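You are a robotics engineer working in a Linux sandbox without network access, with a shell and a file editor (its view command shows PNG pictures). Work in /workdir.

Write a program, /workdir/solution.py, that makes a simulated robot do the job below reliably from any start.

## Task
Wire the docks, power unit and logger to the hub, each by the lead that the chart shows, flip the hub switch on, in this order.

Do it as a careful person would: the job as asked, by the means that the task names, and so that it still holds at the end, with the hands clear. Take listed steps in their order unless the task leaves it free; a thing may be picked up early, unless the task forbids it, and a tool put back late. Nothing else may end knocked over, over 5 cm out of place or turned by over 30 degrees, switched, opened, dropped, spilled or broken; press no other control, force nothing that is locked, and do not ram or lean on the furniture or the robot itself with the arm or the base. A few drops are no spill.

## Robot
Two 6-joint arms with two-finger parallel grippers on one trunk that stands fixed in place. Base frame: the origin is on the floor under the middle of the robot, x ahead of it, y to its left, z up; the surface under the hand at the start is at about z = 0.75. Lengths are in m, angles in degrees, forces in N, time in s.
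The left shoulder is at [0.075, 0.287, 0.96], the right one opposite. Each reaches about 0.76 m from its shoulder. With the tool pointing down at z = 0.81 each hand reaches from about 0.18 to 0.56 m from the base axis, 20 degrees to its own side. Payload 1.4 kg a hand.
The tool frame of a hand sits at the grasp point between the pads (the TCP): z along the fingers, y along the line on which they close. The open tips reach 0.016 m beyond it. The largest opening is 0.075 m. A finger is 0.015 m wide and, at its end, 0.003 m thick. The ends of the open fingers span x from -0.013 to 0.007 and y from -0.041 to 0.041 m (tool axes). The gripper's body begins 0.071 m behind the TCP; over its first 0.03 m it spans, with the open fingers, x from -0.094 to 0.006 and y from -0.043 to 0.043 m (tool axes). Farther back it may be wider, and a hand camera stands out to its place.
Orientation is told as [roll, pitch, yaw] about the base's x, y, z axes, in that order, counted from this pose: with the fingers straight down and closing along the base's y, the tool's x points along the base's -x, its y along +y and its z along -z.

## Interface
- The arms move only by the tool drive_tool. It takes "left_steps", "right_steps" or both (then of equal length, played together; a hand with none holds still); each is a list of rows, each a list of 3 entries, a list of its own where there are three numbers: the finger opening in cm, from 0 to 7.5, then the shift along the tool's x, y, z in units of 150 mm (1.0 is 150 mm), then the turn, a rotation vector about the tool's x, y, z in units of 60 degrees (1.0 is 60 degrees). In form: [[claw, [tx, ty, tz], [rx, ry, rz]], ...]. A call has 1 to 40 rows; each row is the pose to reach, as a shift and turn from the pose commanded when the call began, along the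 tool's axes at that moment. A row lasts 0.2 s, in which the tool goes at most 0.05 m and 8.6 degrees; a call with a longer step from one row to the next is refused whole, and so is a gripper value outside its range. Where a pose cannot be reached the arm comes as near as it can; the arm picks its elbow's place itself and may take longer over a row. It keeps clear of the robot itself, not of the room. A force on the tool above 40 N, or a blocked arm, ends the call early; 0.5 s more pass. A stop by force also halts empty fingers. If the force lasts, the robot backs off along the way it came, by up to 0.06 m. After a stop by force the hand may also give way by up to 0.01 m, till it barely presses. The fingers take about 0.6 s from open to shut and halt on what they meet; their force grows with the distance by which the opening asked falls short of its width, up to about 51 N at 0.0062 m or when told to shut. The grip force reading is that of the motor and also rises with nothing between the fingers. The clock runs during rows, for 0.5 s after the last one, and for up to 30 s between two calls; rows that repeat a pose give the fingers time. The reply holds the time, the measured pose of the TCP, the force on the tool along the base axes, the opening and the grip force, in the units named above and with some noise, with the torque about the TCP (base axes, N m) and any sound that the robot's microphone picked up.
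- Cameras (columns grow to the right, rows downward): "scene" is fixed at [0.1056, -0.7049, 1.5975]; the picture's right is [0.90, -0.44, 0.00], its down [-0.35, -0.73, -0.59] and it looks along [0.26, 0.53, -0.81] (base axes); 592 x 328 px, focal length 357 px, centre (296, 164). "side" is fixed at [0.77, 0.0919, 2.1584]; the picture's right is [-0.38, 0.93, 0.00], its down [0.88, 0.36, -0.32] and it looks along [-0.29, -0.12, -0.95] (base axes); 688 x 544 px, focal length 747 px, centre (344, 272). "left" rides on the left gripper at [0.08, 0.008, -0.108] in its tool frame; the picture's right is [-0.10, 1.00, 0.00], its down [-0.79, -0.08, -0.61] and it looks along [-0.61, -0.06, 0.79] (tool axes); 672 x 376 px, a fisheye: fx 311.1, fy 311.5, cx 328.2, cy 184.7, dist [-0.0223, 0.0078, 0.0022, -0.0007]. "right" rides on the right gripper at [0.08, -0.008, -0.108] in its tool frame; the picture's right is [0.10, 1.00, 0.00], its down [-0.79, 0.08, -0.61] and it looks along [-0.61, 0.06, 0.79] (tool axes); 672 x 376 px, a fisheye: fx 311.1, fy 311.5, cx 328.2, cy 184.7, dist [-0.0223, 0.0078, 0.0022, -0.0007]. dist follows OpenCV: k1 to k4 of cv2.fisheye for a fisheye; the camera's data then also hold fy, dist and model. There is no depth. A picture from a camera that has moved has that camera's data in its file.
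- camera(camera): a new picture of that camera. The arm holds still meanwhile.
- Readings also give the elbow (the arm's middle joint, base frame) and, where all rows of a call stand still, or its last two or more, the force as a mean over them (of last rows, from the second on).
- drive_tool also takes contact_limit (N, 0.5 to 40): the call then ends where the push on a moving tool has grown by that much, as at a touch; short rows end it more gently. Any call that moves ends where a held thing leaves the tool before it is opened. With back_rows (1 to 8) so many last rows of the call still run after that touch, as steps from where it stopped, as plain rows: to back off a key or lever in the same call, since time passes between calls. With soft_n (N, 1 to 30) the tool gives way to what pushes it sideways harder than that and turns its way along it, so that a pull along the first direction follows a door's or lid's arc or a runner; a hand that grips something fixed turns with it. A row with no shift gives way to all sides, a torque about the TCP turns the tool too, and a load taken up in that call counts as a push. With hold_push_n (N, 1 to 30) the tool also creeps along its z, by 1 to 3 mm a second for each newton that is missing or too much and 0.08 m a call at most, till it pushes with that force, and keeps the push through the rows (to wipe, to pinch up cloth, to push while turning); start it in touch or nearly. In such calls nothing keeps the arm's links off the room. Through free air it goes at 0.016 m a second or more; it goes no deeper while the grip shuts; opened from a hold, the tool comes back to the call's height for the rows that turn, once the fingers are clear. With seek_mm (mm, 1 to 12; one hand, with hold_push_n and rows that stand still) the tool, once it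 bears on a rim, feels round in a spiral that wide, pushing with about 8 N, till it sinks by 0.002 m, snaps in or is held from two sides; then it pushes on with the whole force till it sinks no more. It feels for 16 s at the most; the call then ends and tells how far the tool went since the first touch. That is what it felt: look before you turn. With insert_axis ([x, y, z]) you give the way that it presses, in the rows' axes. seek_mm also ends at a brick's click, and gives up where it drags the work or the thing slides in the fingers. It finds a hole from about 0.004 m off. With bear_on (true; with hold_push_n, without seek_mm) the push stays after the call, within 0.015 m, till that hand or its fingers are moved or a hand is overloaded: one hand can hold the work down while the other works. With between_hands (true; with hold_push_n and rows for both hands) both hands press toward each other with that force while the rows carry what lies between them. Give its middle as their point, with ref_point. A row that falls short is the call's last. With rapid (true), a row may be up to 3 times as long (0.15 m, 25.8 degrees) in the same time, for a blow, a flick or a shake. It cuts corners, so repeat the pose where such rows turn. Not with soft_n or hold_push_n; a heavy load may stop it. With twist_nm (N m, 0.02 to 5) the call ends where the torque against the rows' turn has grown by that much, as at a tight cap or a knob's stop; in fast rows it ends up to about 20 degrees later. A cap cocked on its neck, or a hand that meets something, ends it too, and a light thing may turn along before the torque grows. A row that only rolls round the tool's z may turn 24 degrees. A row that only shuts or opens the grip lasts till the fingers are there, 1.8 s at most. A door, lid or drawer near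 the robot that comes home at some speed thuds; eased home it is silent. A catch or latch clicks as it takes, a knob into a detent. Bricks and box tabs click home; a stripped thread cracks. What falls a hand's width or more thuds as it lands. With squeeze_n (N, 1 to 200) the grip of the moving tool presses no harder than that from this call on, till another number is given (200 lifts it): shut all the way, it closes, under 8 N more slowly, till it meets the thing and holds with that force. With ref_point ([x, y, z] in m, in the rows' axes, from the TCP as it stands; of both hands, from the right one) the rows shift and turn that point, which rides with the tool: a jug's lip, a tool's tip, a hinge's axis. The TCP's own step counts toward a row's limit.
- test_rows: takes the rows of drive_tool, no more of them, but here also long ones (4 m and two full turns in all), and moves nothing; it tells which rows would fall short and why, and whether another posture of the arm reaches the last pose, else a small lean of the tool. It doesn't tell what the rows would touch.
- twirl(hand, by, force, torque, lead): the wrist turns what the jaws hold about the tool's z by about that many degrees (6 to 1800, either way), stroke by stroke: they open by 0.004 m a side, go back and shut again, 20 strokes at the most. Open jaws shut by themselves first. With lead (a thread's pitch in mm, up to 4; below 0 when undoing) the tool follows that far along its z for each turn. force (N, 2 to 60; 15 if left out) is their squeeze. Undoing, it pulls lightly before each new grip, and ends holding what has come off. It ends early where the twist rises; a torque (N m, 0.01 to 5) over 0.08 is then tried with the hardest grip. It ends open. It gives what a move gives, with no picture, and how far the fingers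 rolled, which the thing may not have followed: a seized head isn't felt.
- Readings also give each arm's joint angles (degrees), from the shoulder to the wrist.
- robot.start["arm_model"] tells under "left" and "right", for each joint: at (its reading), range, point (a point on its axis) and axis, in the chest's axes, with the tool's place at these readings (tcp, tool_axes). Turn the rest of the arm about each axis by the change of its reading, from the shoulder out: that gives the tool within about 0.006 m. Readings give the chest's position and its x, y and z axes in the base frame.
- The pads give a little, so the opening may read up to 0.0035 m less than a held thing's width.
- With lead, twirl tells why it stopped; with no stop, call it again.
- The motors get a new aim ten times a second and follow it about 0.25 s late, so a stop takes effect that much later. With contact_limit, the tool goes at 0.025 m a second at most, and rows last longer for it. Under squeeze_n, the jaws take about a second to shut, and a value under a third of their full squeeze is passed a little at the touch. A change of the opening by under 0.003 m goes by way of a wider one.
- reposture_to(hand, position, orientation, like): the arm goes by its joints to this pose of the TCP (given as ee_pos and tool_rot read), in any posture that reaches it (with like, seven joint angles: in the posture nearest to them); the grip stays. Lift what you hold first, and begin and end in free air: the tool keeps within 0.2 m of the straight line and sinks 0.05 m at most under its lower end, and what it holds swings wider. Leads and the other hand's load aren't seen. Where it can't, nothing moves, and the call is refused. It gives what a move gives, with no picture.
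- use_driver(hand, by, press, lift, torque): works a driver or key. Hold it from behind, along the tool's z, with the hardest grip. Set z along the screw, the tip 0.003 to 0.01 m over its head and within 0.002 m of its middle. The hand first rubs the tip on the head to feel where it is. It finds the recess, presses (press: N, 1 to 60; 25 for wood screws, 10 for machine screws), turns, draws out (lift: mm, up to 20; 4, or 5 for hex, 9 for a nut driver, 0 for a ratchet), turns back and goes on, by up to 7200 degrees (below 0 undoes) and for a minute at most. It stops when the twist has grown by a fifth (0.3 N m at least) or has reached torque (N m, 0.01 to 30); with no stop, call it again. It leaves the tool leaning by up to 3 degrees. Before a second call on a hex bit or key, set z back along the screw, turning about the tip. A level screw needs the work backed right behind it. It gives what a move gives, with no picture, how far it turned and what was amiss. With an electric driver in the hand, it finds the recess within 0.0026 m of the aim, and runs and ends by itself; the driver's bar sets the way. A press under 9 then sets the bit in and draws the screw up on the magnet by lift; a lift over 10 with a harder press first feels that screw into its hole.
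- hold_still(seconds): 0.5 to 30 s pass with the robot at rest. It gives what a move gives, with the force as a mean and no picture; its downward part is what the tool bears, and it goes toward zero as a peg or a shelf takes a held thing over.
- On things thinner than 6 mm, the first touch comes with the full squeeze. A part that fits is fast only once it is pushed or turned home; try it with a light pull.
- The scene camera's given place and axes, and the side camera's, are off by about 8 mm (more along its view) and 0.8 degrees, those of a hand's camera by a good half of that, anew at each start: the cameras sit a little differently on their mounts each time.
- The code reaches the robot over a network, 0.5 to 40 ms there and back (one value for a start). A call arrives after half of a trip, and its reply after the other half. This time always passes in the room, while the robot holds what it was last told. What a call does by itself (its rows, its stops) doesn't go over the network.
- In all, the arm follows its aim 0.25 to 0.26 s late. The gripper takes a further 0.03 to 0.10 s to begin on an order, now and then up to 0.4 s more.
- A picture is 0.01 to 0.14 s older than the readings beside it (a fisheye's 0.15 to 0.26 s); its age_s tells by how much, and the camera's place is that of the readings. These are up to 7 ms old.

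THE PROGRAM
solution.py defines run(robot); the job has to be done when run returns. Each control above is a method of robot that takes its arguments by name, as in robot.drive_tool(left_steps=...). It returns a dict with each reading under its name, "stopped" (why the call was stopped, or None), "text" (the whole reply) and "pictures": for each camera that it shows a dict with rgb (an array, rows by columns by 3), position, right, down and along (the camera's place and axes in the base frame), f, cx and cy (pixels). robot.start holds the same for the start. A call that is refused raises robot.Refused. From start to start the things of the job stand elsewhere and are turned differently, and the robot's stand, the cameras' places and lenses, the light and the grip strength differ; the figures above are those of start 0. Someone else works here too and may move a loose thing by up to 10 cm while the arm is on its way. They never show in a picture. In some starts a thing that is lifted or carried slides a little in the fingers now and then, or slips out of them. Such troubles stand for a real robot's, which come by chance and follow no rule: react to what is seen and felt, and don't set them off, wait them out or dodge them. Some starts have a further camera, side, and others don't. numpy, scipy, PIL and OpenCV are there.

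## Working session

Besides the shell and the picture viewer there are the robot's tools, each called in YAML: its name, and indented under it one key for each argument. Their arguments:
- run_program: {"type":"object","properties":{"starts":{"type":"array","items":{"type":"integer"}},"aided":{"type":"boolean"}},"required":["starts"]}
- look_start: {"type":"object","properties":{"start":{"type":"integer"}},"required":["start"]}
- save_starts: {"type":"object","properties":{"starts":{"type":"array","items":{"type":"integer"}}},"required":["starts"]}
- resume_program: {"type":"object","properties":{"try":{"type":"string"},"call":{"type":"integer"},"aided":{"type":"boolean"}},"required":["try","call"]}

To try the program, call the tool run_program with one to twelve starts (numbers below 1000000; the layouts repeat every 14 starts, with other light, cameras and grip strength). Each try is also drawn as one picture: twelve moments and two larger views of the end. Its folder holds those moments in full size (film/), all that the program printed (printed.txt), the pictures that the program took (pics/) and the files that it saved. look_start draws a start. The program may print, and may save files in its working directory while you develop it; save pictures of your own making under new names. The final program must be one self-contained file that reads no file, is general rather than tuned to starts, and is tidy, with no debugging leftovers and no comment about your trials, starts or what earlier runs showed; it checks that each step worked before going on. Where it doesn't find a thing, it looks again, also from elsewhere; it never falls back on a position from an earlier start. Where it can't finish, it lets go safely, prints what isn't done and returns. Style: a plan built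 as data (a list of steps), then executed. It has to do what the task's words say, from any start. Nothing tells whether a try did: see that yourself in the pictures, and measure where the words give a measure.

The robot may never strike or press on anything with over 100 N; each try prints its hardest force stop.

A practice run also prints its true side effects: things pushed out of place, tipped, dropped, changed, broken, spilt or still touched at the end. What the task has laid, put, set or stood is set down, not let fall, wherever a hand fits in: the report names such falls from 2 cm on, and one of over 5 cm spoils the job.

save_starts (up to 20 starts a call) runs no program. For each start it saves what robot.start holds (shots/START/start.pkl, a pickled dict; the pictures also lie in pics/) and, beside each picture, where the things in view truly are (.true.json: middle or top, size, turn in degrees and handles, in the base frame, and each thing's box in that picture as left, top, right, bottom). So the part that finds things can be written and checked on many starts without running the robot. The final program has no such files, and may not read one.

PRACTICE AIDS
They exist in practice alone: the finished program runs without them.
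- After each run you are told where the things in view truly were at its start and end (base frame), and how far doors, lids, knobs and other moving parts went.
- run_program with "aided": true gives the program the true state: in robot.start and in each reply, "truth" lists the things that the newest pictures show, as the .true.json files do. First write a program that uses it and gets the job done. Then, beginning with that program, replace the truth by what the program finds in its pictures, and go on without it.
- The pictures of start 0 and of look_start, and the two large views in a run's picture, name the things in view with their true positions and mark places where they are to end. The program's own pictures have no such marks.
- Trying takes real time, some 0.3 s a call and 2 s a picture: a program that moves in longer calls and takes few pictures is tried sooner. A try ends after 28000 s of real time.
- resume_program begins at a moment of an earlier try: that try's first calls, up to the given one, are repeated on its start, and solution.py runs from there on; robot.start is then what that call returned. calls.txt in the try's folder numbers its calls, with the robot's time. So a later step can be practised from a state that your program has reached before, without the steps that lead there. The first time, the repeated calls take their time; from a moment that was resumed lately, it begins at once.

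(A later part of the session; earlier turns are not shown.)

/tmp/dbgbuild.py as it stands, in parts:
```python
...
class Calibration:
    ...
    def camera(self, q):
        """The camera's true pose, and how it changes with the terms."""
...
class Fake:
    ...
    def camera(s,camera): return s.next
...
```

```bash
cd /workdir/dev; python3 aims.py 038 33 1240 1280; echo; python3 aims.py 037 36 1335 1355; echo; python3 aims.py 037 36 1062 1090
```

```text
1240 right 4 cmd [ 56.2  40.3  75.9  25.2 119.1  29. ] minq3 68.0 meas-cmd [-0.3  0.   0.3 -0.6 -0.  -0.6] [ 2.1 -1.  -0.9] [2.1, 2.4, 0.8] 
1244 left 17 cmd [ -6.7  -3.6 102.5  78.1  89.1  -6.8] minq3 60.5 meas-cmd [ 0.  -0.2  0.1  0.  -0.1 -0. ] [-0.7 -0.4  0.5] [-0.1, -0.9, 0.7] 
1246 right 13 cmd [27.3 33.2 75.  82.6 85.7 23.3] minq3 69.8 meas-cmd [ 0.1 -0.4  0.5 -0.4  0.3 -0. ] [ 0.  -0.1 -0.3] [-0.3, 0.3, 0.0] 
1249 right 9 cmd [ 18.4   6.5 136.4   6.8 100.6  12.6] minq3 85.9 meas-cmd [ 0.3  0.  -0.  -0.2  0.   0.3] [0.4 2.1 0.1] [-0.4, 0.2, -0.3] 
1252 right 10 cmd [ -6.   -3.5 102.6  73.6  91.6  -9.3] minq3 102.4 meas-cmd [ 0.3 -0.1  0.2 -0.2  0.1  0.1] [ 0.1  1.  -0.7] [-0.5, 0.5, -0.5] 
1254 left 21 cmd [ 50.7  59.9  55.2  35.8  72.5 -40. ] minq3 54.9 meas-cmd [ 0.  -0.4  0.5 -0.4 -0.1  0.2] [-0.  -0.2  2. ] [-2.6, 1.4, 0.4] 
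1256 left 1 cmd [ 50.6  59.8  55.1  35.6  72.3 -40.2] minq3 55.1 meas-cmd [ 0.2 -0.2  0.1  0.2  0.2  0.4] [-1.9 -0.7  1.6] [-1.2, 1.9, -0.8] 
1259 left 10 cmd [ 51.1  83.9  14.2  57.7  70.4 -37.6] minq3 13.8 meas-cmd [ 0.2 -2.8  5.8 -2.7 -0.2  0. ] [-3.6 -0.  -0.9] [-1.8, 3.0, 0.1] 
1261 left 8 cmd [ 51.   83.5  16.7  57.1  70.5 -37.6] minq3 15.8 meas-cmd [ 0.  -2.8  5.2 -2.5  0.1  0.1] [-1.1  0.9  1.2] [-2.7, 1.3, 0.4] 
1263 left 8 cmd [ 51.   83.9  16.7  57.7  70.3 -37.7] minq3 15.8 meas-cmd [ 0.1 -4.4  9.  -4.9  0.1 -0.1] [-1.1  0.4  0.9] [-3.0, 2.3, 0.5] 
1265 left 7 cmd [ 51.4  85.   16.7  56.5  70.5 -37.3] minq3 15.8 meas-cmd [-0.1 -3.2  4.2 -1.3  0.   0.1] [0.3 1.3 9.8] [1.1, 0.3, 2.0] 
1267 left 3 cmd [ 51.7  86.9  16.2  57.3  70.9 -37.1] minq3 16.2 meas-cmd [-0.4 -5.8  6.3 -3.  -0.2  0.1] [ 7.1 -4.  26.9] [0.6, 0.5, 5.4] 
1268 left 2 cmd [ 51.7  86.9  16.2  57.3  70.9 -37.1] minq3 16.2 meas-cmd [-0.3 -4.5  3.8 -1.9 -0.6  0.2] [ 6.7 -5.3 26.5] [-0.1, 1.1, 5.8] 
1270 left 2 cmd [ 51.7  86.9  16.2  57.3  70.9 -37.1] minq3 16.2 meas-cmd [-0.4 -5.6  6.2 -4.4  0.8 -0.2] [13.5 -6.6 26.6] [0.5, 0.9, 3.8] 
1272 left 4 cmd [ 49.7  66.8  41.6  48.7  71.  -38.8] minq3 29.2 meas-cmd [ 0.1 -0.4  1.7 -0.7 -0.2  0.1] [-3.7  2.4 -4.1] [2.6, -2.0, -0.4] 
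1274 left 6 cmd [ 45.3  48.5  52.5  57.6  69.2 -43.1] minq3 45.3 meas-cmd [ 0.2  0.3  0.1 -0.1  0.1  0.2] [-1.8 -0.6 -3.1] [0.5, -1.2, -1.0] 
1276 left 17 cmd [ -6.7  -3.6 102.5  78.1  89.1  -6.8] minq3 57.8 meas-cmd [-0.1 -0.  -0.1 -0.1 -0.1  0.1] [ 0.6 -0.2 -0.1] [-0.1, 0.1, 0.1] 
1278 right 10 cmd [ 3.1 35.5 71.3 82.5 83.  34.9] minq3 71.1 meas-cmd [-0.3 -0.1  0.  -0.1 -0.  -0.3] [ 0.3 -1.8  0.2] [1.0, -0.3, 0.9] 

1336 left 4 cmd [ 74.3  63.6  47.1  77.1 121.2 -86.9] minq3 46.9 meas-cmd [-0.2 -0.4  0.7 -0.6  0.  -0.2] [0.9 0.1 1.2] [-1.0, 5.6, 0.2] 
1339 left 9 cmd [ 70.2  70.8  39.9  80.5 116.7 -94.2] minq3 39.5 meas-cmd [-0.   0.3 -0.8  0.3 -0.   0.1] [ 0.4 -1.1  0.5] [0.7, 1.0, 0.1] 
1341 left 7 cmd [ 69.7  70.5  42.7  77.7 116.8 -94.7] minq3 42.5 meas-cmd [ 0.1  0.  -0.  -0.  -0.2 -0.1] [-1.  -0.7 -0.1] [-0.2, -0.2, -0.3] 
1343 left 7 cmd [ 69.5  70.4  43.7  76.7 116.8 -94.9] minq3 43.5 meas-cmd [-0.  -0.1  0.4 -0.3 -0.1 -0.1] [-0.4  0.4 -1.1] [-0.4, 1.8, 0.6] 
1344 left 2 cmd [ 69.5  70.4  43.7  76.7 116.8 -94.9] minq3 43.7 meas-cmd [-0.  -0.1  0.2 -0.  -0.1 -0.1] [-0.6 -0.1  0.4] [-0.8, -0.1, -0.6] 
1346 left 5 cmd [ 72.2  79.1  13.8  88.  116.3 -92.1] minq3 13.8 meas-cmd [-0.2 -2.4  3.9 -2.3 -0.2 -0. ] [ 1.4 -1.2  4. ] [0.5, -0.9, 1.4] 
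1348 left 21 cmd [ 51.8  21.6 114.  -15.7  55.5 -17. ] minq3 30.3 meas-cmd [-0.3  0.2  0.1  0.1 -0.3 -0.4] [ 0.9  1.6 -2.9] [-1.5, 1.2, -1.7] 
1350 left 1 cmd [ 51.7  21.5 113.9 -15.9  55.3 -17.2] minq3 113.9 meas-cmd [-0.1  0.3  0.2  0.1 -0.1 -0.2] [ 0.1  1.7 -4. ] [-0.5, 0.2, -1.0] 
1352 right 19 cmd [-17.8  15.2 129.9  62.   34.9  61.8] minq3 103.6 meas-cmd [ 0.1 -0.5  0.5 -0.4  0.1  0.4] [-1.1  0.8 -0.1] [0.7, -0.2, -0.4] 

1062 left 1 cmd [ 62.7  39.1  84.6  38.5  82.3 -33.4] minq3 84.6 meas-cmd [ 0.   0.1 -0.1  0.2 -0.2  0. ] [-0.6  0.5 -1.1] [-0.4, 0.2, 0.0] 
1065 left 2 cmd [ 61.7  33.9  84.3  44.2  82.  -34.4] minq3 84.3 meas-cmd [ 0.2  0.4  0.2 -0.1  0.   0.1] [-1.7  0.3 -4.3] [-1.5, 3.1, -1.2] 
1067 left 18 cmd [ -5.9  -4.3 102.8  76.6  92.5  -9.6] minq3 86.2 meas-cmd [-0.1  0.2  0.1 -0.3 -0.2 -0.1] [ 0.8 -0.  -1. ] [-1.6, -1.0, -0.3] 
1069 right 12 cmd [ 27.4  28.8 107.4  52.3  81.9  32.9] minq3 102.8 meas-cmd [-0.2 -0.5  0.   0.2 -0.  -0.1] [ 0.8 -0.8  2.4] [-0.6, -0.5, 0.0] 
1072 right 9 cmd [ 28.1  33.4 112.3  43.2  81.8  34.4] minq3 109.2 meas-cmd [-0.1 -1.3 -1.  -1.1 -0.9 -0.3] [12.8  8.6  7.9] [0.1, 0.9, 4.6] 
1074 right 7 cmd [ 28.2  34.4 112.9  44.   82.4  34.6] minq3 112.5 meas-cmd [-0.  -1.9 -1.5 -2.3 -1.1 -0.2] [20.8 14.3  9.9] [0.1, 1.3, 7.6] 
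1076 right 7 cmd [ 28.2  35.1 113.5  45.   82.7  34.7] minq3 113.1 meas-cmd [-0.1 -2.4 -1.8 -3.1 -1.3 -0.3] [27.2 18.  10.9] [0.5, 1.5, 9.6] 
1078 right 8 cmd [ 28.4  36.8 115.   43.4  82.9  34.9] minq3 114.3 meas-cmd [-0.1 -4.  -2.6 -3.1 -1.7 -0.6] [36.  23.9 19.5] [0.6, 0.8, 15.1] 
1080 right 7 cmd [ 28.5  37.7 116.   42.5  83.2  35.2] minq3 115.8 meas-cmd [-0.1 -4.8 -2.9 -3.3 -1.9 -0.6] [41.2 27.3 22.8] [1.3, 0.5, 19.0] 
1081 right 2 cmd [ 28.5  37.7 116.   42.5  83.2  35.2] minq3 116.0 meas-cmd [-0.2 -2.2 -0.7  1.  -0.4 -0.5] [ 7.2  4.1 11.5] [-1.2, 0.7, 7.5] heard: pop
1083 right 2 cmd [ 28.5  37.7 116.   42.5  83.2  35.2] minq3 116.0 meas-cmd [-0.1 -2.2 -0.9  1.5 -0.7 -0.5] [ 6.5  4.8 13. ] [-0.4, 0.2, 0.3] 
1085 right 4 cmd [ 27.4  30.9 108.7  55.1  82.7  33.8] minq3 108.7 meas-cmd [-0.   0.3  0.1 -0.2  0.1  0. ] [-0.6 -0.9 -1.8] [-0.5, -0.5, -0.3] 
1087 right 4 cmd [26.1 27.9 93.9 73.  83.1 32.5] minq3 93.9 meas-cmd [-0.1  0.4  0.2 -0.2 -0.2 -0. ] [-0.8 -0.3 -2.3] [-1.4, -1.4, -0.9] 
1089 right 6 cmd [30.8 27.4 85.5 80.2 78.2 33.9] minq3 85.3 meas-cmd [-0.1 -0.1  0.3 -0.2  0.1  0.2] [ 0.2 -0.8 -0.7] [0.3, -1.4, -0.6] 
```

```bash
cd /workdir; cat > solution.py <<'EOF'
import numpy as np
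def run(robot):
    print(robot.start["text"])
    print(robot.hold_still(seconds=1)["text"])
    for cam in ("scene", "side", "right"):
        robot.camera(camera=cam)
    for shift in ([0,0,0],[0,0,-0.1],[0,0,0.1],[0.1,0,0],[-0.1,0,0],[0,0.1,0],[0,-0.1,0]):
        print(shift, robot.test_rows(right_steps=[[2.5, shift, [0,0,0]]])["text"][:500])
EOF
```

```text
(no output)
```

resume_program:
  try: "041_start104"
  call: 2201

```text
start 104: the program ran to its end; ended at 2466 s after 11 calls; force stops 2, the hardest at 53 N; side effects: none; picture: runs/047_start104/film.png
truly, at the start (base frame, m): red lead middle [0.312, 0.044, 0.752]; red plug middle [0.32, -0.119, 0.754], turned -173.0 degrees; red plug middle [0.309, 0.208, 0.754], turned 2.0 degrees; yellow lead middle [0.337, -0.246, 0.754]; yellow plug middle [0.396, -0.093, 0.754], turned -19.0 degrees; yellow plug middle [0.29, -0.402, 0.754], turned 168.0 degrees; green lead middle [0.339, 0.122, 0.752]; green plug middle [0.344, -0.042, 0.754], turned -172.0 degrees; green plug middle [0.352, 0.285, 0.754], turned -6.0 degrees; blue lead middle [0.321, -0.346, 0.752]; blue plug middle [0.305, -0.182, 0.754], turned 10.0 degrees; blue plug middle [0.314, -0.51, 0.754], turned 171.0 degrees; black lead middle [0.47, 0.065, 0.753]; black plug middle [0.469, -0.101, 0.755], turned 179.0 degrees; black plug middle [0.472, 0.23, 0.755], turned -1.0 degrees; white lead middle [0.467, -0.403, 0.753]
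truly, at the end (base frame, m): red lead middle [0.608, -0.053, 0.821]; red plug middle [0.538, -0.088, 0.791], turned 178.0 degrees; red plug middle [0.613, 0.011, 0.793], turned -177.0 degrees; yellow lead middle [0.569, -0.126, 0.838]; yellow plug middle [0.537, -0.122, 0.792], turned 1.0 degrees; yellow plug middle [0.614, -0.09, 0.794], turned 1.0 degrees; green lead middle [0.589, -0.123, 0.837]; green plug middle [0.537, -0.156, 0.791], turned -180.0 degrees; green plug middle [0.614, -0.189, 0.793], turned 177.0 degrees; blue lead middle [0.617, -0.219, 0.82]; blue plug middle [0.538, -0.19, 0.791], turned 180.0 degrees; blue plug middle [0.611, -0.29, 0.793], turned 177.0 degrees; black lead middle [0.548, 0.046, 0.865]; black plug middle [0.538, -0.054, 0.791], turned 180.0 degrees; black plug middle [0.559, 0.136, 0.791], turned -89.0 degrees; white lead middle [0.565, -0.317, 0.832]
.01, 0.02, 0.02]
left_finger_gap: 0.027
left_grasp_force: 0.0
left_joint angles: [-6.7, -2.0, 0.0, 101.7, 74.5, 88.3, -9.0]
left_elbow: [0.0711, 0.3009, 1.2241]
right_ee_pos: [0.6439, -0.3884, 0.8112]
right_tool_rot: [-1.7, -29.8, -42.7]
right_force: [-4.5, 0.4, -3.7]
right_moment: [-0.01, 0.07, -0.01]
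right_finger_gap: 0.0208
right_grasp_force: 0.0
right_joint angles: [-5.6, 84.7, 0.0, 5.2, 66.5, 108.9, 33.5]
right_elbow: [0.341, -0.3278, 0.985]
right joints allow a turn about the tool's z of: [0.0, 0.0]
chest position: [-0.0001, 0.0002, 0.9601]
chest axes: [[1.0, 0.0, 0.0], [0.0, 1.0, 0.0], [0.0, 0.0, 1.0]]
stops so far: 11, the hardest at 53 N
stopped in row 17 (right hand): the arm was blocked; the commanded pose is now the measured one
clock: 2465.4
left_ee_pos: [0.3017, 0.3302, 0.998]
left_tool_rot: [-0.8, -6.0, -2.3]
left_force: [0.7, 0.5, 0.9]
left_mean force: [-0.06, 0.04, 0.02]
left_moment: [0.0, -0.01, 0.01]
left_finger_gap: 0.027
left_grasp_force: 0.1
left_joint angles: [-6.7, -2.0, 0.0, 101.7, 74.5, 88.3, -9.0]
left_elbow: [0.0711, 0.3009, 1.2241]
right_ee_pos: [0.6469, -0.3887, 0.8183]
right_tool_rot: [-0.9, -30.6, -43.1]
right_force: [-5.1, 0.0, -2.3]
right_mean force: [-3.92, 0.42, -2.22]
right_moment: [-0.03, 0.03, -0.02]
right_finger_gap: 0.0208
right_grasp_force: 0.1
right_joint angles: [-5.6, 84.4, 0.0, 4.3, 66.7, 108.8, 33.5]
right_elbow: [0.3411, -0.3283, 0.9858]
chest position: [-0.0001, 0.0002, 0.9601]
chest axes: [[1.0, 0.0, 0.0], [0.0, 1.0, 0.0], [0.0, 0.0, 1.0]]
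stops so far: 11, the hardest at 53 N
[0, 0, 0] every row is in reach
[0, 0, -0.1] every row is in reach
[0, 0, 0.1] every row is in reach
[0.1, 0, 0] right hand would fall short: row 1 (row 1: joint 3 at its end (1 is at the shoulder); short by 0.011 m and 0.0 degrees; another posture of the arm reaches the last pose)
[-0.1, 0, 0] right hand would fall short: row 1 (row 1: the arm is stretched; short by 0.013 m and 0.0 degrees; no clear posture reaches the last pose from here; it does with the tool turned by [-1.0, -14.0, 6.0] degrees about the base axes)
[0, 0.1, 0] right hand would fall short: row 1 (row 1: the arm is stretched; short by 0.01 m and 0.0 degrees; no clear posture reaches the last pose from here; it does with the tool turned by [-1.0, -14.0, 6.0] degrees about the base axes)
[0, -0.1, 0] right hand would fall short: row 1 (row 1: joint 3 at its end (1 is at the shoulder); short by 0.009 m and 0.0 degrees; another posture of the arm reaches the last pose)
```

```bash
cd /workdir; ls; ls src dev bak; wc -l src/*; cat src/e_arm.py
```

```text
__pycache__
bak
dev
old
pics
runs
shots
solution.py
src
start0
view
bak:
final_1.py
src_0
src_1
src_10
src_11
src_2
src_3
src_4
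src_5
src_6
src_7
src_8
src_9

dev:
_all.py
aims.py
base.py
c1.py
c10.py
c11.py
c12.py
c2.py
c9.py
cal1.py
cal2.py
cal3.py
cal4.py
ch1.py
ch2.py
ch3.py
ch4.py
dk.py
dm.py
ds.py
e1.py
e2.py
e3.py
e4.py
e5.py
e6.py
e7.py
ed.py
far.py
fit.py
fr.py
fr2.py
full.py
gf.py
gl.py
gp.py
heard.py
hovers.pkl
kin.py
lay.py
lg.py
lib.py
m1.pkl
m1.py
m2.py
m3.py
mask_left.npy
mask_right.npy
mk.sh
mont.py
ms.py
ms2.py
n.sh
names.py
ob.py
ortho.py
orthos.pkl
p1.py
p2.py
p3.py
pg.py
pick.py
pics.py
pk.py
pp.py
r1.pkl
r1.py
rb.py
replay.py
sh.py
sm.py
so.py
st1.py
st2.py
st3.py
state0.pkl
state1.pkl
state2.pkl
state3.pkl
state4.pkl
sw.py
t.py
t1.py
t10.py
t11.py
t12.py
t13.pkl
t13.py
t14.py
t15.py
t2.py
t3.py
t4.py
t5.py
t6.py
t7.py
t8.py
t9.py
tb.pkl
tb.py
tb2.py
tb3.py
tb4.py
tips.pkl
tk.py
tr.py
u1.py
u2.py
u3.py
u4.py
u5.py
u6.py
u7.py
u8.py
u9.py
v1.py
v10.py
v2.py
v3.py
v4.py
v5.py
v6.py
v7.py
v8.py
v9.py
w1.py
wg.pkl
wg.py
white.pkl
wv.py
x1.py
x2.py
x3.py
x4.py
xc.py
y1.py
y2.py
y3.py
y4.py
y5.py
y6.py
y7.py
z1.py
z10.py
z2.py
z3.py
z4.py
z5.py
z6.py
z7.py
z8.py
z9.py
zoom.py

src:
0_head.txt
a_geom.py
b_picture.py
c_bench.py
d_plug.py
dbg.py
e_arm.py
f_plan.py
final.sh
g_job.py
mk.sh
    12 src/0_head.txt
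   214 src/a_geom.py
   118 src/b_picture.py
   158 src/c_bench.py
   220 src/d_plug.py
   101 src/dbg.py
   530 src/e_arm.py
   346 src/f_plan.py
     4 src/final.sh
   787 src/g_job.py
     3 src/mk.sh
  2493 total
# ---------------------------------------------------------------- the arms

JOINT_LOW = np.array([-148, -88, 2, -88, 20, -118.0])
JOINT_HIGH = np.array([173, 118, 175, 88, 160, 118.0])
STIFFNESS = np.array([80, 80, 80, 11, 10, 10.0])
SHOULDER = {hand: np.array([0.06, 0.3 * SIDE[hand], 0.96]) for hand in HANDS}
UPPER_ARM, FOREARM, WRIST = 0.264, np.array([0.245, 0, 0.06]), 0.074
WRIST_TO_TCP = np.array([0.044, 0, 0.1663])
LINK_MASS = np.array([1.5, 1.0, 0.47, 0.4, 0.75])
LENS = np.array([0.08, 0, -0.108])
PAD = np.array([-0.002, 0, 0.008])
GAZE = np.array([-0.37, 0, 0.93])
FINGERTIP = np.array([0.0056, 0.0016, 0.0124])
TRUNK = np.array([[-0.2, -0.41, 0.77, 0.16, 0.41, 0.85], [-0.04, -0.04, 0, 0.04, 0.04, 2],
                  [0, 0.26, 0.8, 0.1, 0.34, 1], [0, -0.34, 0.8, 0.1, -0.26, 1]])
OPEN = 0.075
MOST_ROWS = 21  # keeps the turn within one call under half a circle
FENCE = 0.56  # the arms keep this near to the hub on either side
ENOUGH_SIGHTINGS = 7  # of the devices, before a hand's calibration is trusted
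NOWHERE = np.array([[9, 9, -9.0]])


def chain(hand, q):
    """The joints' points and axes, and the tool's pose, at the joint angles q."""
    s, q = SIDE[hand], np.moveaxis(q, -1, 0)
    frame, points, axes = Pose(np.broadcast_to(SHOULDER[hand], q.shape[1:] + (3,))), [], []
    for axis, angle, link in ((-s * Z, q[0], 0.02 * X), (Y, q[1], UPPER_ARM * Z), (Y, q[2] - 90, FOREARM),
                              (Y, q[3], WRIST * X), (s * Z, q[4] - 90, 0 * X), (-s * X, q[5], 0 * X)):
        points.append(frame.p)
        axes.append(frame.R @ axis)
        turn = frame.R @ about(axis, angle)
        frame = Pose(frame.p + turn @ link, turn)
    turn = frame.R @ np.column_stack([-Z, Y, X])
    return np.stack(points, -2), np.stack(axes, -2), Pose(frame.p + turn @ WRIST_TO_TCP, turn)


def joints_for(hand, tool):
    """The joint angles for a tool pose, and the length by which the arm could reach farther."""
    s = SIDE[hand]
    x, y, z = np.moveaxis(tool @ -WRIST_TO_TCP - SHOULDER[hand], -1, 0)
    heading = np.arctan2(y, x)
    R = spin(-heading[..., None] * Z) @ tool.R
    swing, pitch = np.arcsin(np.clip(R[..., 1, 2], -1, 1)), np.arctan2(-R[..., 2, 2], R[..., 0, 2])
    out, up = np.hypot(x, y) - 0.02 - WRIST * np.cos(pitch), z + WRIST * np.sin(pitch)
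    a, b, span = UPPER_ARM, norm(FOREARM), np.hypot(out, up)
    elbow = np.arccos(np.clip((span ** 2 - a * a - b * b) / (2 * a * b), -1, 1))
    upper = np.arctan2(up, out) + np.arctan2(b * np.sin(elbow), a + b * np.cos(elbow))
    fore = upper - elbow - np.arctan2(FOREARM[2], FOREARM[0])
    rolled = spin(-swing[..., None] * Z) @ spin(-pitch[..., None] * Y) @ R
    roll = np.arctan2(rolled[..., 1, 0], -rolled[..., 2, 0])
    q = np.stack([-s * heading, np.pi / 2 - upper, upper - fore, pitch + fore, np.pi / 2 + s * swing, -s * roll], -1)
    return np.degrees(q), a + b - span


def wrist_turn(hand, q):
    """The tool's rotation at the joint angles q. The sign of its quaternion tells a whole turn from none."""
    s, q = SIDE[hand], q.T
    return (Rotation.from_euler("ZY", np.stack([-s * q[0], q[1:4].sum(0) - 90], -1), degrees=True)
            * Rotation.from_euler("ZXY", np.stack([s * (q[4] - 90), -s * q[5], 0 * q[5] + 90], -1), degrees=True))


def gravity_torques(points, axes, tool):
    centres = np.stack([points[..., 1:3, :].mean(-2), points[..., 2:4, :].mean(-2), points[..., 4, :],
                        points[..., 4, :], tool @ [-0.04, 0, -0.11]], -2)
    moments = np.cross(centres[..., None, :, :] - points[..., None, :], -9.81 * Z) * LINK_MASS[:, None]
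    return (np.triu(np.ones((6, 5)), -1) * dot(moments, axes[..., None, :])).sum(-1)


class Calibration:
    """Where a hand truly is on the bench, learned from what its camera sees of the devices.

    The terms: the camera's shift and turn on its mount, each joint's offset, each joint's sag
    for a newton metre, and the shift and turn of the arm's foot.
    """

    SPREAD = np.array([0.004, 0.004, 0.007] + [0.007] * 3 + [0.03] * 6 + [1e-6, 0.001, 0.002, 0.006, 0.006, 1e-6]
                      + [0.07, 0.07, 0.004] + [0.003, 0.003, 0.015])
    SLACK = np.diag([0.0004 ** 2] * 3 + [0.0015 ** 2] * 3)

    def __init__(self, hand, mount):
        self.hand, self.mount = hand, mount
        self.terms = np.zeros(len(self.SPREAD))
        self.covariance = np.diag(self.SPREAD ** 2)
        self.sightings, self.tips = [], (np.zeros((0, len(self.terms))), np.zeros(0))

    def foot(self):
        """The base frame as this arm has it, on the bench."""
        root, turn = SHOULDER[self.hand], spin(self.terms[21:])
        return Pose(root - turn @ root + self.terms[18:21] - WORK_AREA, turn)

    def lens(self):
        """The camera's pose in the tool's frame."""
        return self.mount @ Pose(self.terms[:3], spin(self.terms[3:6]))

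    def misreading(self, q):
        return np.degrees(self.terms[6:12] + self.terms[12:18] * gravity_torques(*chain(self.hand, q)))

    def tool(self, q):
        """The true pose at the joint readings q."""
        return self.foot() @ chain(self.hand, q + self.misreading(q))[2]

    def joints(self, tool):
        """The joint readings at a true pose."""
        q = joints_for(self.hand, self.foot().inv() @ tool)[0]
        return q - self.misreading(q)

    def room(self, tool):
        """Degrees left to the nearest limit of a joint, or of the reach."""
        q, spare = joints_for(self.hand, self.foot().inv() @ tool)
        q = q - np.degrees(self.terms[6:12])
        return np.minimum(np.minimum(q - JOINT_LOW, JOINT_HIGH - q).min(-1), 700 * spare)

    def camera(self, q):
        """The camera's true pose, and how it changes with the terms."""
        points, axes, tool = chain(self.hand, q)
        torques = gravity_torques(points, axes, tool)[..., None, :]
        camera, foot = self.tool(q) @ self.lens(), self.foot()
        points, axes = foot @ points, axes @ foot.R.T
        levers = camera.p[..., None, :] - points
        slope = np.zeros(q.shape + self.terms.shape)
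        slope[..., :3, :3] = slope[..., 3:, 3:6] = camera.R
        slope[..., 6:12] = np.concatenate([np.cross(axes, levers), axes], -1).swapaxes(-1, -2)
        slope[..., 12:18] = slope[..., 6:12] * torques
        slope[..., 18:] = np.eye(6)
        slope[..., :3, 21:] = np.cross(np.eye(3), levers[..., :1, :]).swapaxes(-1, -2)
        return camera, slope

    def learn(self, q, camera, information):
        doubt = np.linalg.inv(0.5 * information + np.eye(6)) + self.SLACK
        self.sightings.append((q, camera, np.linalg.inv(doubt)))
        self.solve()

    def learn_tips(self, pictures, gap):
        """Ties the camera to the fingertips, which stay dark in all its pictures while the rest changes."""
        light, picture = np.exp(np.max([picture.log.mean(-1) for picture in pictures], 0)), pictures[0]
        tips = (FINGERTIP + gap / 2 * Y) * [[1, 1, 1], [1, -1, 1]]
        expected, found = picture.project(tips, self.lens()), []
        for x, y in np.rint(expected).astype(int) - 14:
            patch = cv2.resize(light[y:y + 29, x:x + 29], None, fx=4, fy=4, interpolation=cv2.INTER_CUBIC)
            dark = patch < (np.percentile(patch, 5) + np.percentile(patch[:40], 30)) / 2
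            labels = cv2.connectedComponents(dark.astype(np.uint8))[1]
            rows, columns = np.nonzero(labels == np.bincount(labels[dark]).argmax())
            found.append(np.array([columns[rows < rows.min() + 8].mean(), rows.min()]) / 4 + [x, y] - 0.375)
        miss = (found - expected).ravel()
        note('tips', miss.round(1))  #D
        if np.abs(miss).max() < 10 and np.abs(miss[:2] - miss[2:]).max() < 4:
            moved = (self.lens() @ Pose().nudged(1e-5 * np.eye(6))).inv() @ tips
            slope = np.zeros((4, len(self.terms)))
            slope[:, :6] = (picture.project(moved, Pose()) - expected).reshape(6, 4).T / 1e-5
            self.tips = slope / 0.8, (miss + slope @ self.terms) / 0.8
            self.solve()

    def solve(self):
        tip_slope, tip_places = self.tips
        prior = np.diag(self.SPREAD ** -2.0) + tip_slope.T @ tip_slope
        postures, cameras, weights = zip(*self.sightings)
        postures, cameras, weights = np.array(postures), Pose.join(cameras), np.array(weights)
        for _ in range(3):
            model, slope = self.camera(postures)
            miss = model.minus(cameras)
            surprise = np.einsum("ni,nij,nj->n", miss, weights, miss) * (len(postures) > 3)
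            weighted = slope.swapaxes(1, 2) @ weights / (1 + surprise / 30)[:, None, None]
            self.covariance = np.linalg.inv((weighted @ slope).sum(0) + prior)
            pull = np.einsum("nij,nj->i", weighted, miss) + prior @ self.terms - tip_places @ tip_slope
            self.terms = self.terms - self.covariance @ pull


class Hand:
    """A hand's shape in its tool frame at one opening: fingers, body, motor and camera."""

    END = ((0.007, 0.016, 0.003), (-0.007, 0.016, 0.003), (-0.013, 0.013, 0.003))
    SEEN_END = ((0.002, 0.0155, 0.002), (-0.006, 0.0155, 0.002))
    KINK = ((0.006, -0.01, 0.006), (-0.028, -0.01, 0.005))
    ROOT = ((0.007, -0.058, 0.028), (-0.07, -0.058, 0.02))

    def __init__(self, gap):
        def fingers(profile, spacing):
            return [Solid([[x, s * (gap / 2 + y), z] for x, z, thick in profile for y in (0, thick)], spacing)
                    for s in (1, -1)]

        camera = np.vstack([box_corners(LENS - [0.008, 0.018, 0.026], LENS + [0.02, 0.018, 0.006]),
                            box_corners((-0.012, -0.004, -0.124), (-0.01, 0.004, -0.114))])
        rest = fingers(self.KINK + self.ROOT, 0.025) + [
            Solid(box_corners((-0.097, -0.046, -0.1), (0.008, 0.046, -0.058)), 0.035),
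            Solid(box_corners((-0.075, -0.032, -0.2), (-0.012, 0.032, -0.1)), 0.05), Solid(camera, 0.04)]
        self.solids = fingers(self.END + self.KINK, 0.007) + rest
        self.seen = fingers(self.SEEN_END + self.KINK, 0.01) + rest
        self.points = np.concatenate([solid.points for solid in self.solids])
        self.sides = np.repeat([1, -1, 1, -1, 0, 0, 0], [len(solid.points) for solid in self.solids])[:, None]
        self.balls = np.array([[x, s * y, z, radius] for s in (1, -1) for x, y, z, radius in (
            (-0.004, gap / 2 + 0.002, 0.004, 0.013), (-0.015, gap / 2 + 0.004, -0.022, 0.021),
            (-0.028, gap / 2 + 0.008, -0.048, 0.028), (-0.018, 0.022, -0.08, 0.033), (-0.072, 0.022, -0.08, 0.033))]
            + [[-0.044, 0, -0.125, 0.04], [-0.044, 0, -0.17, 0.042], [0.03, 0, -0.12, 0.02], [0.085, 0, -0.117, 0.028]])

    def distance(self, points):
        return np.min([solid.distance(points) for solid in self.solids], 0)


@lru_cache(None)
def hand_of_millimetres(gap):
    return Hand(gap / 1000)


def hand_shape(gap):
    return hand_of_millimetres(round(1000 * gap))


class Arm:
    """One arm. Poses are true ones on the bench; aim is the commanded pose as the robot reads it."""

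    WRIST_BALLS = [11, 14, 15, 16, 17, 18, 19]
    HOOKS = [0, 5, 13]  # the balls of the fingertips and the camera
    BULKY = ~np.isin(np.arange(22), [0, 1, 2, 5, 6, 7])  # all balls but those of the fingers

    def __init__(self, rig, hand):
        self.rig, self.hand = rig, hand
        self.aim, self.opening = self.read, min(self.gap, OPEN)
        self.load, self.sag, self.resting, self.failures = None, np.zeros(6), False, []
        self.model = Calibration(hand, self.read.inv() @ Picture(rig.robot.start["pictures"][hand]).given)

    def reading(self, name):
        return self.rig.readings[f"{self.hand}_{name}"]

    @property
    def read(self):
        turn = Rotation.from_euler("xyz", self.reading("tool_rot"), degrees=True).as_matrix()
        return Pose(self.reading("ee_pos"), turn @ DOWN)

    @property
    def gap(self):
        return self.reading("finger_gap")

    @property
    def q(self):
        return joints_for(self.hand, self.read)[0]

    @property
    def aim_q(self):
        return joints_for(self.hand, self.aim)[0]

    @property
    def pose(self):
        return self.model.tool(self.q)

    @property
    def other(self):
        return self.rig.arms[OTHER[self.hand]]

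    def winding(self, plugs, grips):
        """360 where the arm, with these grips, has turned a plug once more than its pose tells; else 0."""
        wrist = wrist_turn(self.hand, self.model.joints(plugs @ grips))
        return 360 * (dot(wrist.as_quat(), (plugs.rotation() * grips.rotation()).as_quat()) < 0)

    def twist(self):
        """The twist of the lead in hand, but for a constant."""
        plug = self.pose @ self.load.pose
        return self.load.twists(plug) + self.winding(plug, self.load.pose.inv())

    def rows(self, reads):
        steps = self.aim.inv() @ reads
        return {self.hand + "_steps": [[100 * self.opening, list(p / 0.15), list(turn / 60)]
                                       for p, turn in zip(steps.p, np.degrees(rotvec(steps.R)))]}

    def drive(self, postures, step=0.04, pressing=False):
        """Goes through these joint postures, each in one row or more; returns what the robot said."""
        rows, last = [], self.aim_q
        for q in np.clip(postures, np.minimum(JOINT_LOW, last), np.maximum(JOINT_HIGH, last)):
            path = chain(self.hand, np.linspace(last, q, 9))[2]
            change = path[1:].minus(path[:-1])
            count = int(8 * max(norm(change[:, :3]).max() / step, np.degrees(norm(change[:, 3:]).max()) / 8)) + 1
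            rows += list(np.linspace(last, q, count + 1)[1:])
            last = q
        said, self.resting = "", self.resting and not rows
        for first in range(0, len(rows), MOST_ROWS):
            reads = chain(self.hand, np.array(rows[first:first + MOST_ROWS]))[2]
            short = re.search(r"\(row (\d+): ([^;]*)", self.rig.call("test_rows", **self.rows(reads))["text"])
            if short:
                if "other arm" not in short[2]:
                    self.failures += [(rows[first + int(short[1]) - 1], 12)] * 2
                raise Obstructed(f"the {self.hand} arm cannot go there: {short[2]}")
            before, pops = self.load and self.twist(), self.rig.pops
            sunk = self.load and self.load.sunk(self.pose @ self.load.pose)
            start, reply = self.pose.p, self.rig.call("drive_tool", **self.rows(reads))
            said += reply["text"]
            self.aim = self.read if reply["stopped"] else reads[-1]
            if sunk:
                self.rig.pops = max(self.rig.pops - 1, pops)  # one pop is that of the plug in hand
            if self.rig.pops > pops:
                self.rig.popped_at = min(start, self.pose.p, key=lambda point: -self.rig.thicket(point)) * [1, 1, 0.3]
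            if self.load:
                self.load.twist = wrapped(self.load.twist + self.twist() - before, 720)
                self.load.follow(self.pose @ self.load.pose)
            if reply["stopped"] and not (pressing and "blocked" in reply["stopped"]):
                raise Trouble(reply["stopped"])
        return said

    def grip(self, opening, rows=2, **squeeze):
        self.opening = opening
        if self.rig.call("drive_tool", **self.rows(Pose.join([self.aim] * rows)), **squeeze)["stopped"]:
            self.aim = self.read
        return self.gap

    def balls(self, q):
        """Balls that cover the hand and the arm: their middles and radii."""
        joints, axes, tool = chain(self.hand, q + np.degrees(self.model.terms[6:12]))
        hand = hand_shape(max(self.opening, 0.012)).balls
        motor = joints[..., 4, :] + 0.055 * SIDE[self.hand] * axes[..., 4, :]
        links = [motor] + [joints[..., a, :] + share * (joints[..., a + 1, :] - joints[..., a, :])
                           for a, share in ((3, 0), (2, 0.75), (2, 0.5), (2, 0.25), (2, 0), (1, 0.5), (1, 0))]
        middles = np.concatenate([tool @ hand[:, :3], np.stack(links, -2)], -2)
        return self.model.foot() @ middles, np.concatenate([hand[:, 3], np.full(len(links), 0.045)])

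    def crowding(self, q, lead=NOWHERE):
        """A cost for nearing the trunk, the fence, the standing leads, a loose lead, and postures that failed."""
        middles, radii = self.balls(q)
        trunk = (box_distance(self.rig.base().inv() @ middles, TRUNK) - radii)[..., :-3].min(-1)
        fence = (np.abs(middles[..., 1]) + radii)[..., :-3].max(-1) - FENCE
        cost = np.minimum(np.maximum(0.024 - trunk, 0) / 0.01, 3) ** 2 + (np.maximum(fence, 0) / 0.01) ** 2
        for points, margin, weight in ((self.rig.cords, 0.01, 50), (lead, 0.015, 150)):
            cost = cost + weight * np.maximum(margin + radii - ball_distance(middles, points, 0), 0).max(-1)
        cost = cost + 6 * self.rig.thicket(middles[..., self.HOOKS, :]).max(-1)
        return cost + sum(3 * np.exp(-dot(q - failed, q - failed) / width ** 2) for failed, width in self.failures)

    def risk(self, q, alone=False, lead=NOWHERE):
        """A cost for nearing anything; over 10 is a touch."""
        return self.nearness(q, alone) + self.crowding(q, lead)

    def nearness(self, q, alone=False):
        """The part of the risk that comes from the table, the devices and the other arm."""
        middles, radii = self.balls(q)
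        gaps = np.minimum(middles[..., 2], box_distance(middles, self.rig.boxes))
        if not alone:
            others, sizes = self.other.balls(self.other.q)
            gaps = np.minimum(gaps, ball_distance(middles, others, sizes + 0.01 * self.BULKY) - 0.01 * self.BULKY)
        return 10 * (np.maximum(0.03 - (gaps - radii).min(-1), 0) / 0.03) ** 3

    def way_out(self):
        """Postures that draw the empty fingers back along their own line, out of any loop of a lead."""
        backs = np.linspace(0, 0.16, 9)
        lifts = np.repeat([0, 0.4, 1], 5)[:, None]
        leans = np.tile([0 * X, X, -X, Y, -Y], (3, 1))[:, None]
        ways = self.model.tool(self.aim_q).backed(backs).shifted((lifts * np.maximum(backs - 0.04, 0))[..., None] * Z)
        ways = ways @ Pose(R=spin(3.5 * backs[:, None] * leans))
        q = self.model.joints(ways)
        near, crowd = self.nearness(q), self.crowding(q)
        free = (self.model.room(ways) > 1) & (near < max(near[0, 0], 3) + 0.5) & (crowd < crowd[0, 0] + 3)
        caught = 0.6 * self.rig.thicket(ways.p) + np.maximum(0.11 - ball_distance(ways.p, self.rig.lead, 0), 0)
        passable = np.cumprod(free | (backs == 0), 1)
        costs = np.where(passable, caught + 0.01 * backs + 0.015 * (lifts + norm(leans)), np.inf)
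        way, end = np.unravel_index(costs.argmin(), costs.shape)
        note(self.hand, 'way out', way, end, mm(caught[way, [0, end]]))  #D
        return q[way, 1:end + 1]

    def back_off(self):
        with suppress(Obstructed):
            self.drive(self.way_out(), 0.025)

    def travel(self, tool):
        """Goes to a pose through free air, by the best of many ways."""
        goal, count = self.model.joints(tool), 120
        if not self.load:
            self.back_off()
        for scatter in (1, 1.5, 2):
            start = self.aim_q
            shares = (RANDOM.uniform(0, 0.5, (count, 2)) + [0, 0.5])[..., None]
            detour = RANDOM.normal([-0.015, 0, 0.06], 0.05, (count, 1, 3)) + RANDOM.normal(0, 0.025, (count, 2, 3))
            vias = self.model.tool(start + shares * (goal - start))
            vias = vias.shifted(detour * np.linspace(0, 1.5 * scatter, count)[:, None, None])
            ways = np.hstack([np.tile(start, (count, 1, 1)), self.model.joints(vias), np.tile(goal, (count, 1, 1))])
            path = np.linspace(ways[:, :-1], ways[:, 1:], 7, axis=2).reshape(count, -1, 6)
            near, tools = self.nearness(path), self.model.tool(path)
            if self.load:
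                near = near + self.load.strain(tools @ self.load.pose)
            risks = near + self.crowding(path, NOWHERE if self.load else self.rig.lead)
            lengths = norm(np.diff(tools.p, axis=1)) + 0.002 * np.abs(np.diff(path, axis=1)).max(-1)
            costs = (lengths * (3 + 10 * risks[:, 1:])).sum(1) + risks.max(1)
            costs[(self.model.room(vias).min(1) < 1) | (near.max(1) > max(10, near[0, [0, -1]].max() + 1))] = np.inf
            best = costs.argmin()
            note(self.hand, 'travel', mm(tool.p), best, round(costs[best], 1), risks[best, [0, -1]].round(1), round(risks[best].max(), 1))  #D
            if np.isfinite(costs[best]):
                with suppress(Obstructed):
                    self.drive([*ways[best, 1:], *self.shaken(goal)[3:]], 0.03 if self.load else 0.04)
                    self.sag = np.zeros(6)
                    return
        self.failures.append((goal, 20))
        raise Trouble(f"the {self.hand} arm has no free way")

    def viewpoint(self, target, distance, liking, alone):
        """The cost and pose of the best free place to see the target from; liking judges lines of sight."""
        count = 2500
        turns = tool_axes(RANDOM.uniform(-150, 150, count), RANDOM.uniform(-40, 70, count))
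        farther, aside = RANDOM.uniform(0, 0.8, count) ** 2, RANDOM.normal(0, 0.12, count)
        gaze = unit(GAZE + aside[:, None] * Y) * distance * (1 + farther[:, None])
        tools = Pose(target - (turns @ (LENS + gaze)[..., None])[..., 0], turns)
        keep = self.model.room(tools) > 4
        if not keep.any():
            return np.inf, None
        tools, other = tools[keep], self.other.pose.inv()
        q, sights = self.model.joints(tools), unit(target - tools @ LENS)
        targets, base = np.tile(target, (len(q), 1)), self.rig.base().inv()
        grazing = sum(hidden(base @ targets, base @ (tools @ LENS), TRUNK[:1] + margin * np.array([0, 0, 0, 1, 0, 1]))
                      for margin in (0.005, 0.017, 0.03))
        blocked = hidden(targets, tools @ LENS, self.rig.boxes)
        for solid in () if alone else hand_shape(self.other.gap).seen:
            blocked |= solid.hit(other @ target, -sights @ other.R.T) < distance
        costs = (self.risk(q, alone, self.rig.lead) + 5 * blocked + 2.5 * grazing - liking(sights)
                 + 0.005 * np.abs(q - self.aim_q).max(-1) + 3 * (farther + aside ** 2)[keep]
                 + 0.3 * np.abs(tools.x[:, 1]))
        return costs.min(), tools[costs.argmin()]

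    @staticmethod
    def shaken(q, shake=1.0):
        """Postures that die away round q, so that the joints' friction lets them come to rest there."""
        return [q + shake * size * np.array([1, 1, 1, 2, 2, 2]) for size in (0.5, -0.4, 0.3, -0.2, 0.1, 0)]

    def line(self, end, spacing=0.015):
        start = self.model.tool(self.aim_q)
        change = end.minus(start)
        shares = np.linspace(0, 1, int(norm(change[:3]) / spacing) + 2)[1:, None]
        return list(self.model.joints(start.nudged(shares * change)))

    def slide(self, tool, step=0.02):
        """Goes straight to a pose."""
        return self.drive(self.line(tool, step), 1.1 * step)

    def settle(self, tool, within=0.001, shake=1.0, point=PAD, tries=4):
        """Brings a point of the tool to rest as at this pose, despite sag and friction. Returns how far off it is."""
        goal = self.model.joints(tool)
        errors = []  #D
        for _ in range(tries):
            q = goal + self.sag
            self.drive(self.line(self.model.tool(q)) + self.shaken(q, shake), 0.02)
            errors.append(mm(self.pose @ point - tool @ point))  #D
            if norm(self.pose @ point - tool @ point) < within:
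                break
            self.sag = np.clip(self.sag + 0.7 * (goal - self.q), -2.5, 2.5)
        note(self.hand, 'settle', *errors, self.sag.round(2))  #D
        return norm(self.pose @ point - tool @ point)

    def pressing(self, tool, point, force):
        """The postures to command so that a point of the tool presses with this force."""
        q = self.model.joints(tool)
        points, axes, _ = chain(self.hand, q)
        foot = self.model.foot()
        levers = (tool @ point)[..., None, :] - foot @ points
        return q + np.degrees(np.cross(axes @ foot.R.T, levers) @ force / STIFFNESS)

    def rest(self):
        """Goes out of the way, up in front of its shoulder. If the other hand bars that, it goes first."""
        def go(arm):
            if not arm.resting:
                arm.travel(arm.model.foot() @ Pose([0.29, 0.33 * SIDE[arm.hand], 1.0], tool_axes(0, 5)))
            arm.resting = True

        try:
            go(self)
        except Trouble:
            if self.other.load:
                raise
            go(self.other)
            go(self)

    def look(self):
        """A picture from the hand's camera, placed on the bench as well as the devices allow."""
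        picture = Picture(self.rig.call("camera", camera=self.hand)["pictures"][self.hand])
        q = joints_for(self.hand, picture.given @ self.model.mount.inv())[0]
        guess, slope = self.model.camera(q)
        picture.pose = guess
        for solid in hand_shape(self.gap).seen[:5]:
            picture.cover(solid, self.model.tool(q), ["black"], 0.001)
        for solid in hand_shape(self.other.gap).seen:
            picture.cover(solid, self.other.pose, ["black"], 0.001)
        picture.cover(box_solid(*TRUNK[0]), self.rig.base(), PAINT, 0.005)
        stage = np.digitize(len(self.model.sightings), [1, ENOUGH_SIGHTINGS])
        doubt = slope @ self.model.covariance @ slope.T + (4 if stage == 2 else 40) * self.model.SLACK
        starts = guess.nudged(RANDOM.multivariate_normal(np.zeros(6), doubt, 30) * (np.arange(30) > 0)[:, None])
        if stage == 0:
            match_bench(picture, doubt)
            starts = Pose().nudged(RANDOM.normal(size=(60, 6)) * ([0.002] * 3 + [0.025] * 2 + [0.005])) @ picture.pose
        fits = []
        for picture.pose in starts[:2] if stage == 2 else starts:
            fits.append((*fit_camera(picture, guess, doubt, [10, 7, 5, 4, 3, 2, 2][stage:]), picture.pose))
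        agree, share, information, picture.pose = max(fits, key=lambda fit: fit[0])
        picture.quality = agree, round(share, 2)  #D
        picture.guess = guess  #D
        if agree >= (60, 45, 25)[stage] and share > (0.72, 0.57, 0.5)[stage]:
            pull = np.linalg.solve(doubt, picture.pose.minus(guess))
            alone = picture.pose.nudged(np.linalg.solve(information + np.linalg.inv(20 * doubt), pull))
            self.model.learn(q, alone, information)
            if not self.other.model.sightings:
                self.other.model.terms[18:21] = self.model.terms[18:21]
        else:
            picture.pose = guess
        picture.tool = picture.pose @ self.model.lens().inv()
        for box, colours in zip(self.rig.boxes, self.rig.paints):
            picture.cover(box_solid(*box), Pose(), colours, 0.001)
        return picture


class Rig:
    """The robot with its newest readings, and what is in its way: boxes, standing leads and the loose lead."""

    def __init__(self, robot):
        self.robot, self.readings = robot, dict(robot.start)
        self.arms = {hand: Arm(self, hand) for hand in HANDS}
        self.boxes, self.paints, self.cords, self.lead = FIXTURES, FIXTURE_PAINT, NOWHERE, NOWHERE
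        self.spans = NOWHERE[None, [0, 0]] * [[1], [-1]]  # both ends of each standing lead
        self.pops = 0  # how many plugs were heard to come out
        self.popped_at = np.zeros(3)  # where the hand was then

    def base(self):
        """The robot's base frame on the bench, by where the two arms have their shoulders."""
        left, right = (self.arms[hand].model.foot() @ SHOULDER[hand] for hand in HANDS)
        turn = spin(np.arctan2(right[0] - left[0], left[1] - right[1]) * Z)
        return Pose((left + right) / 2 - turn @ (SHOULDER["left"] * [1, 0, 1]), turn)

    def thicket(self, points):
        """How deep these points are in the space that the standing leads could reach."""
        return np.maximum(CORD + 0.01 - norm(points[..., None, None, :] - self.spans).sum(-1).min(-1), 0)

    def call(self, name, **arguments):
        try:
            reply = getattr(self.robot, name)(**arguments)
        except self.robot.Refused as refusal:
            raise Trouble(f"{name} was refused: {refusal}")
        self.readings.update(reply)
        self.pops += sum(sounds.count("pop") for sounds in re.findall("heard:.*", reply["text"]))
        return reply
```

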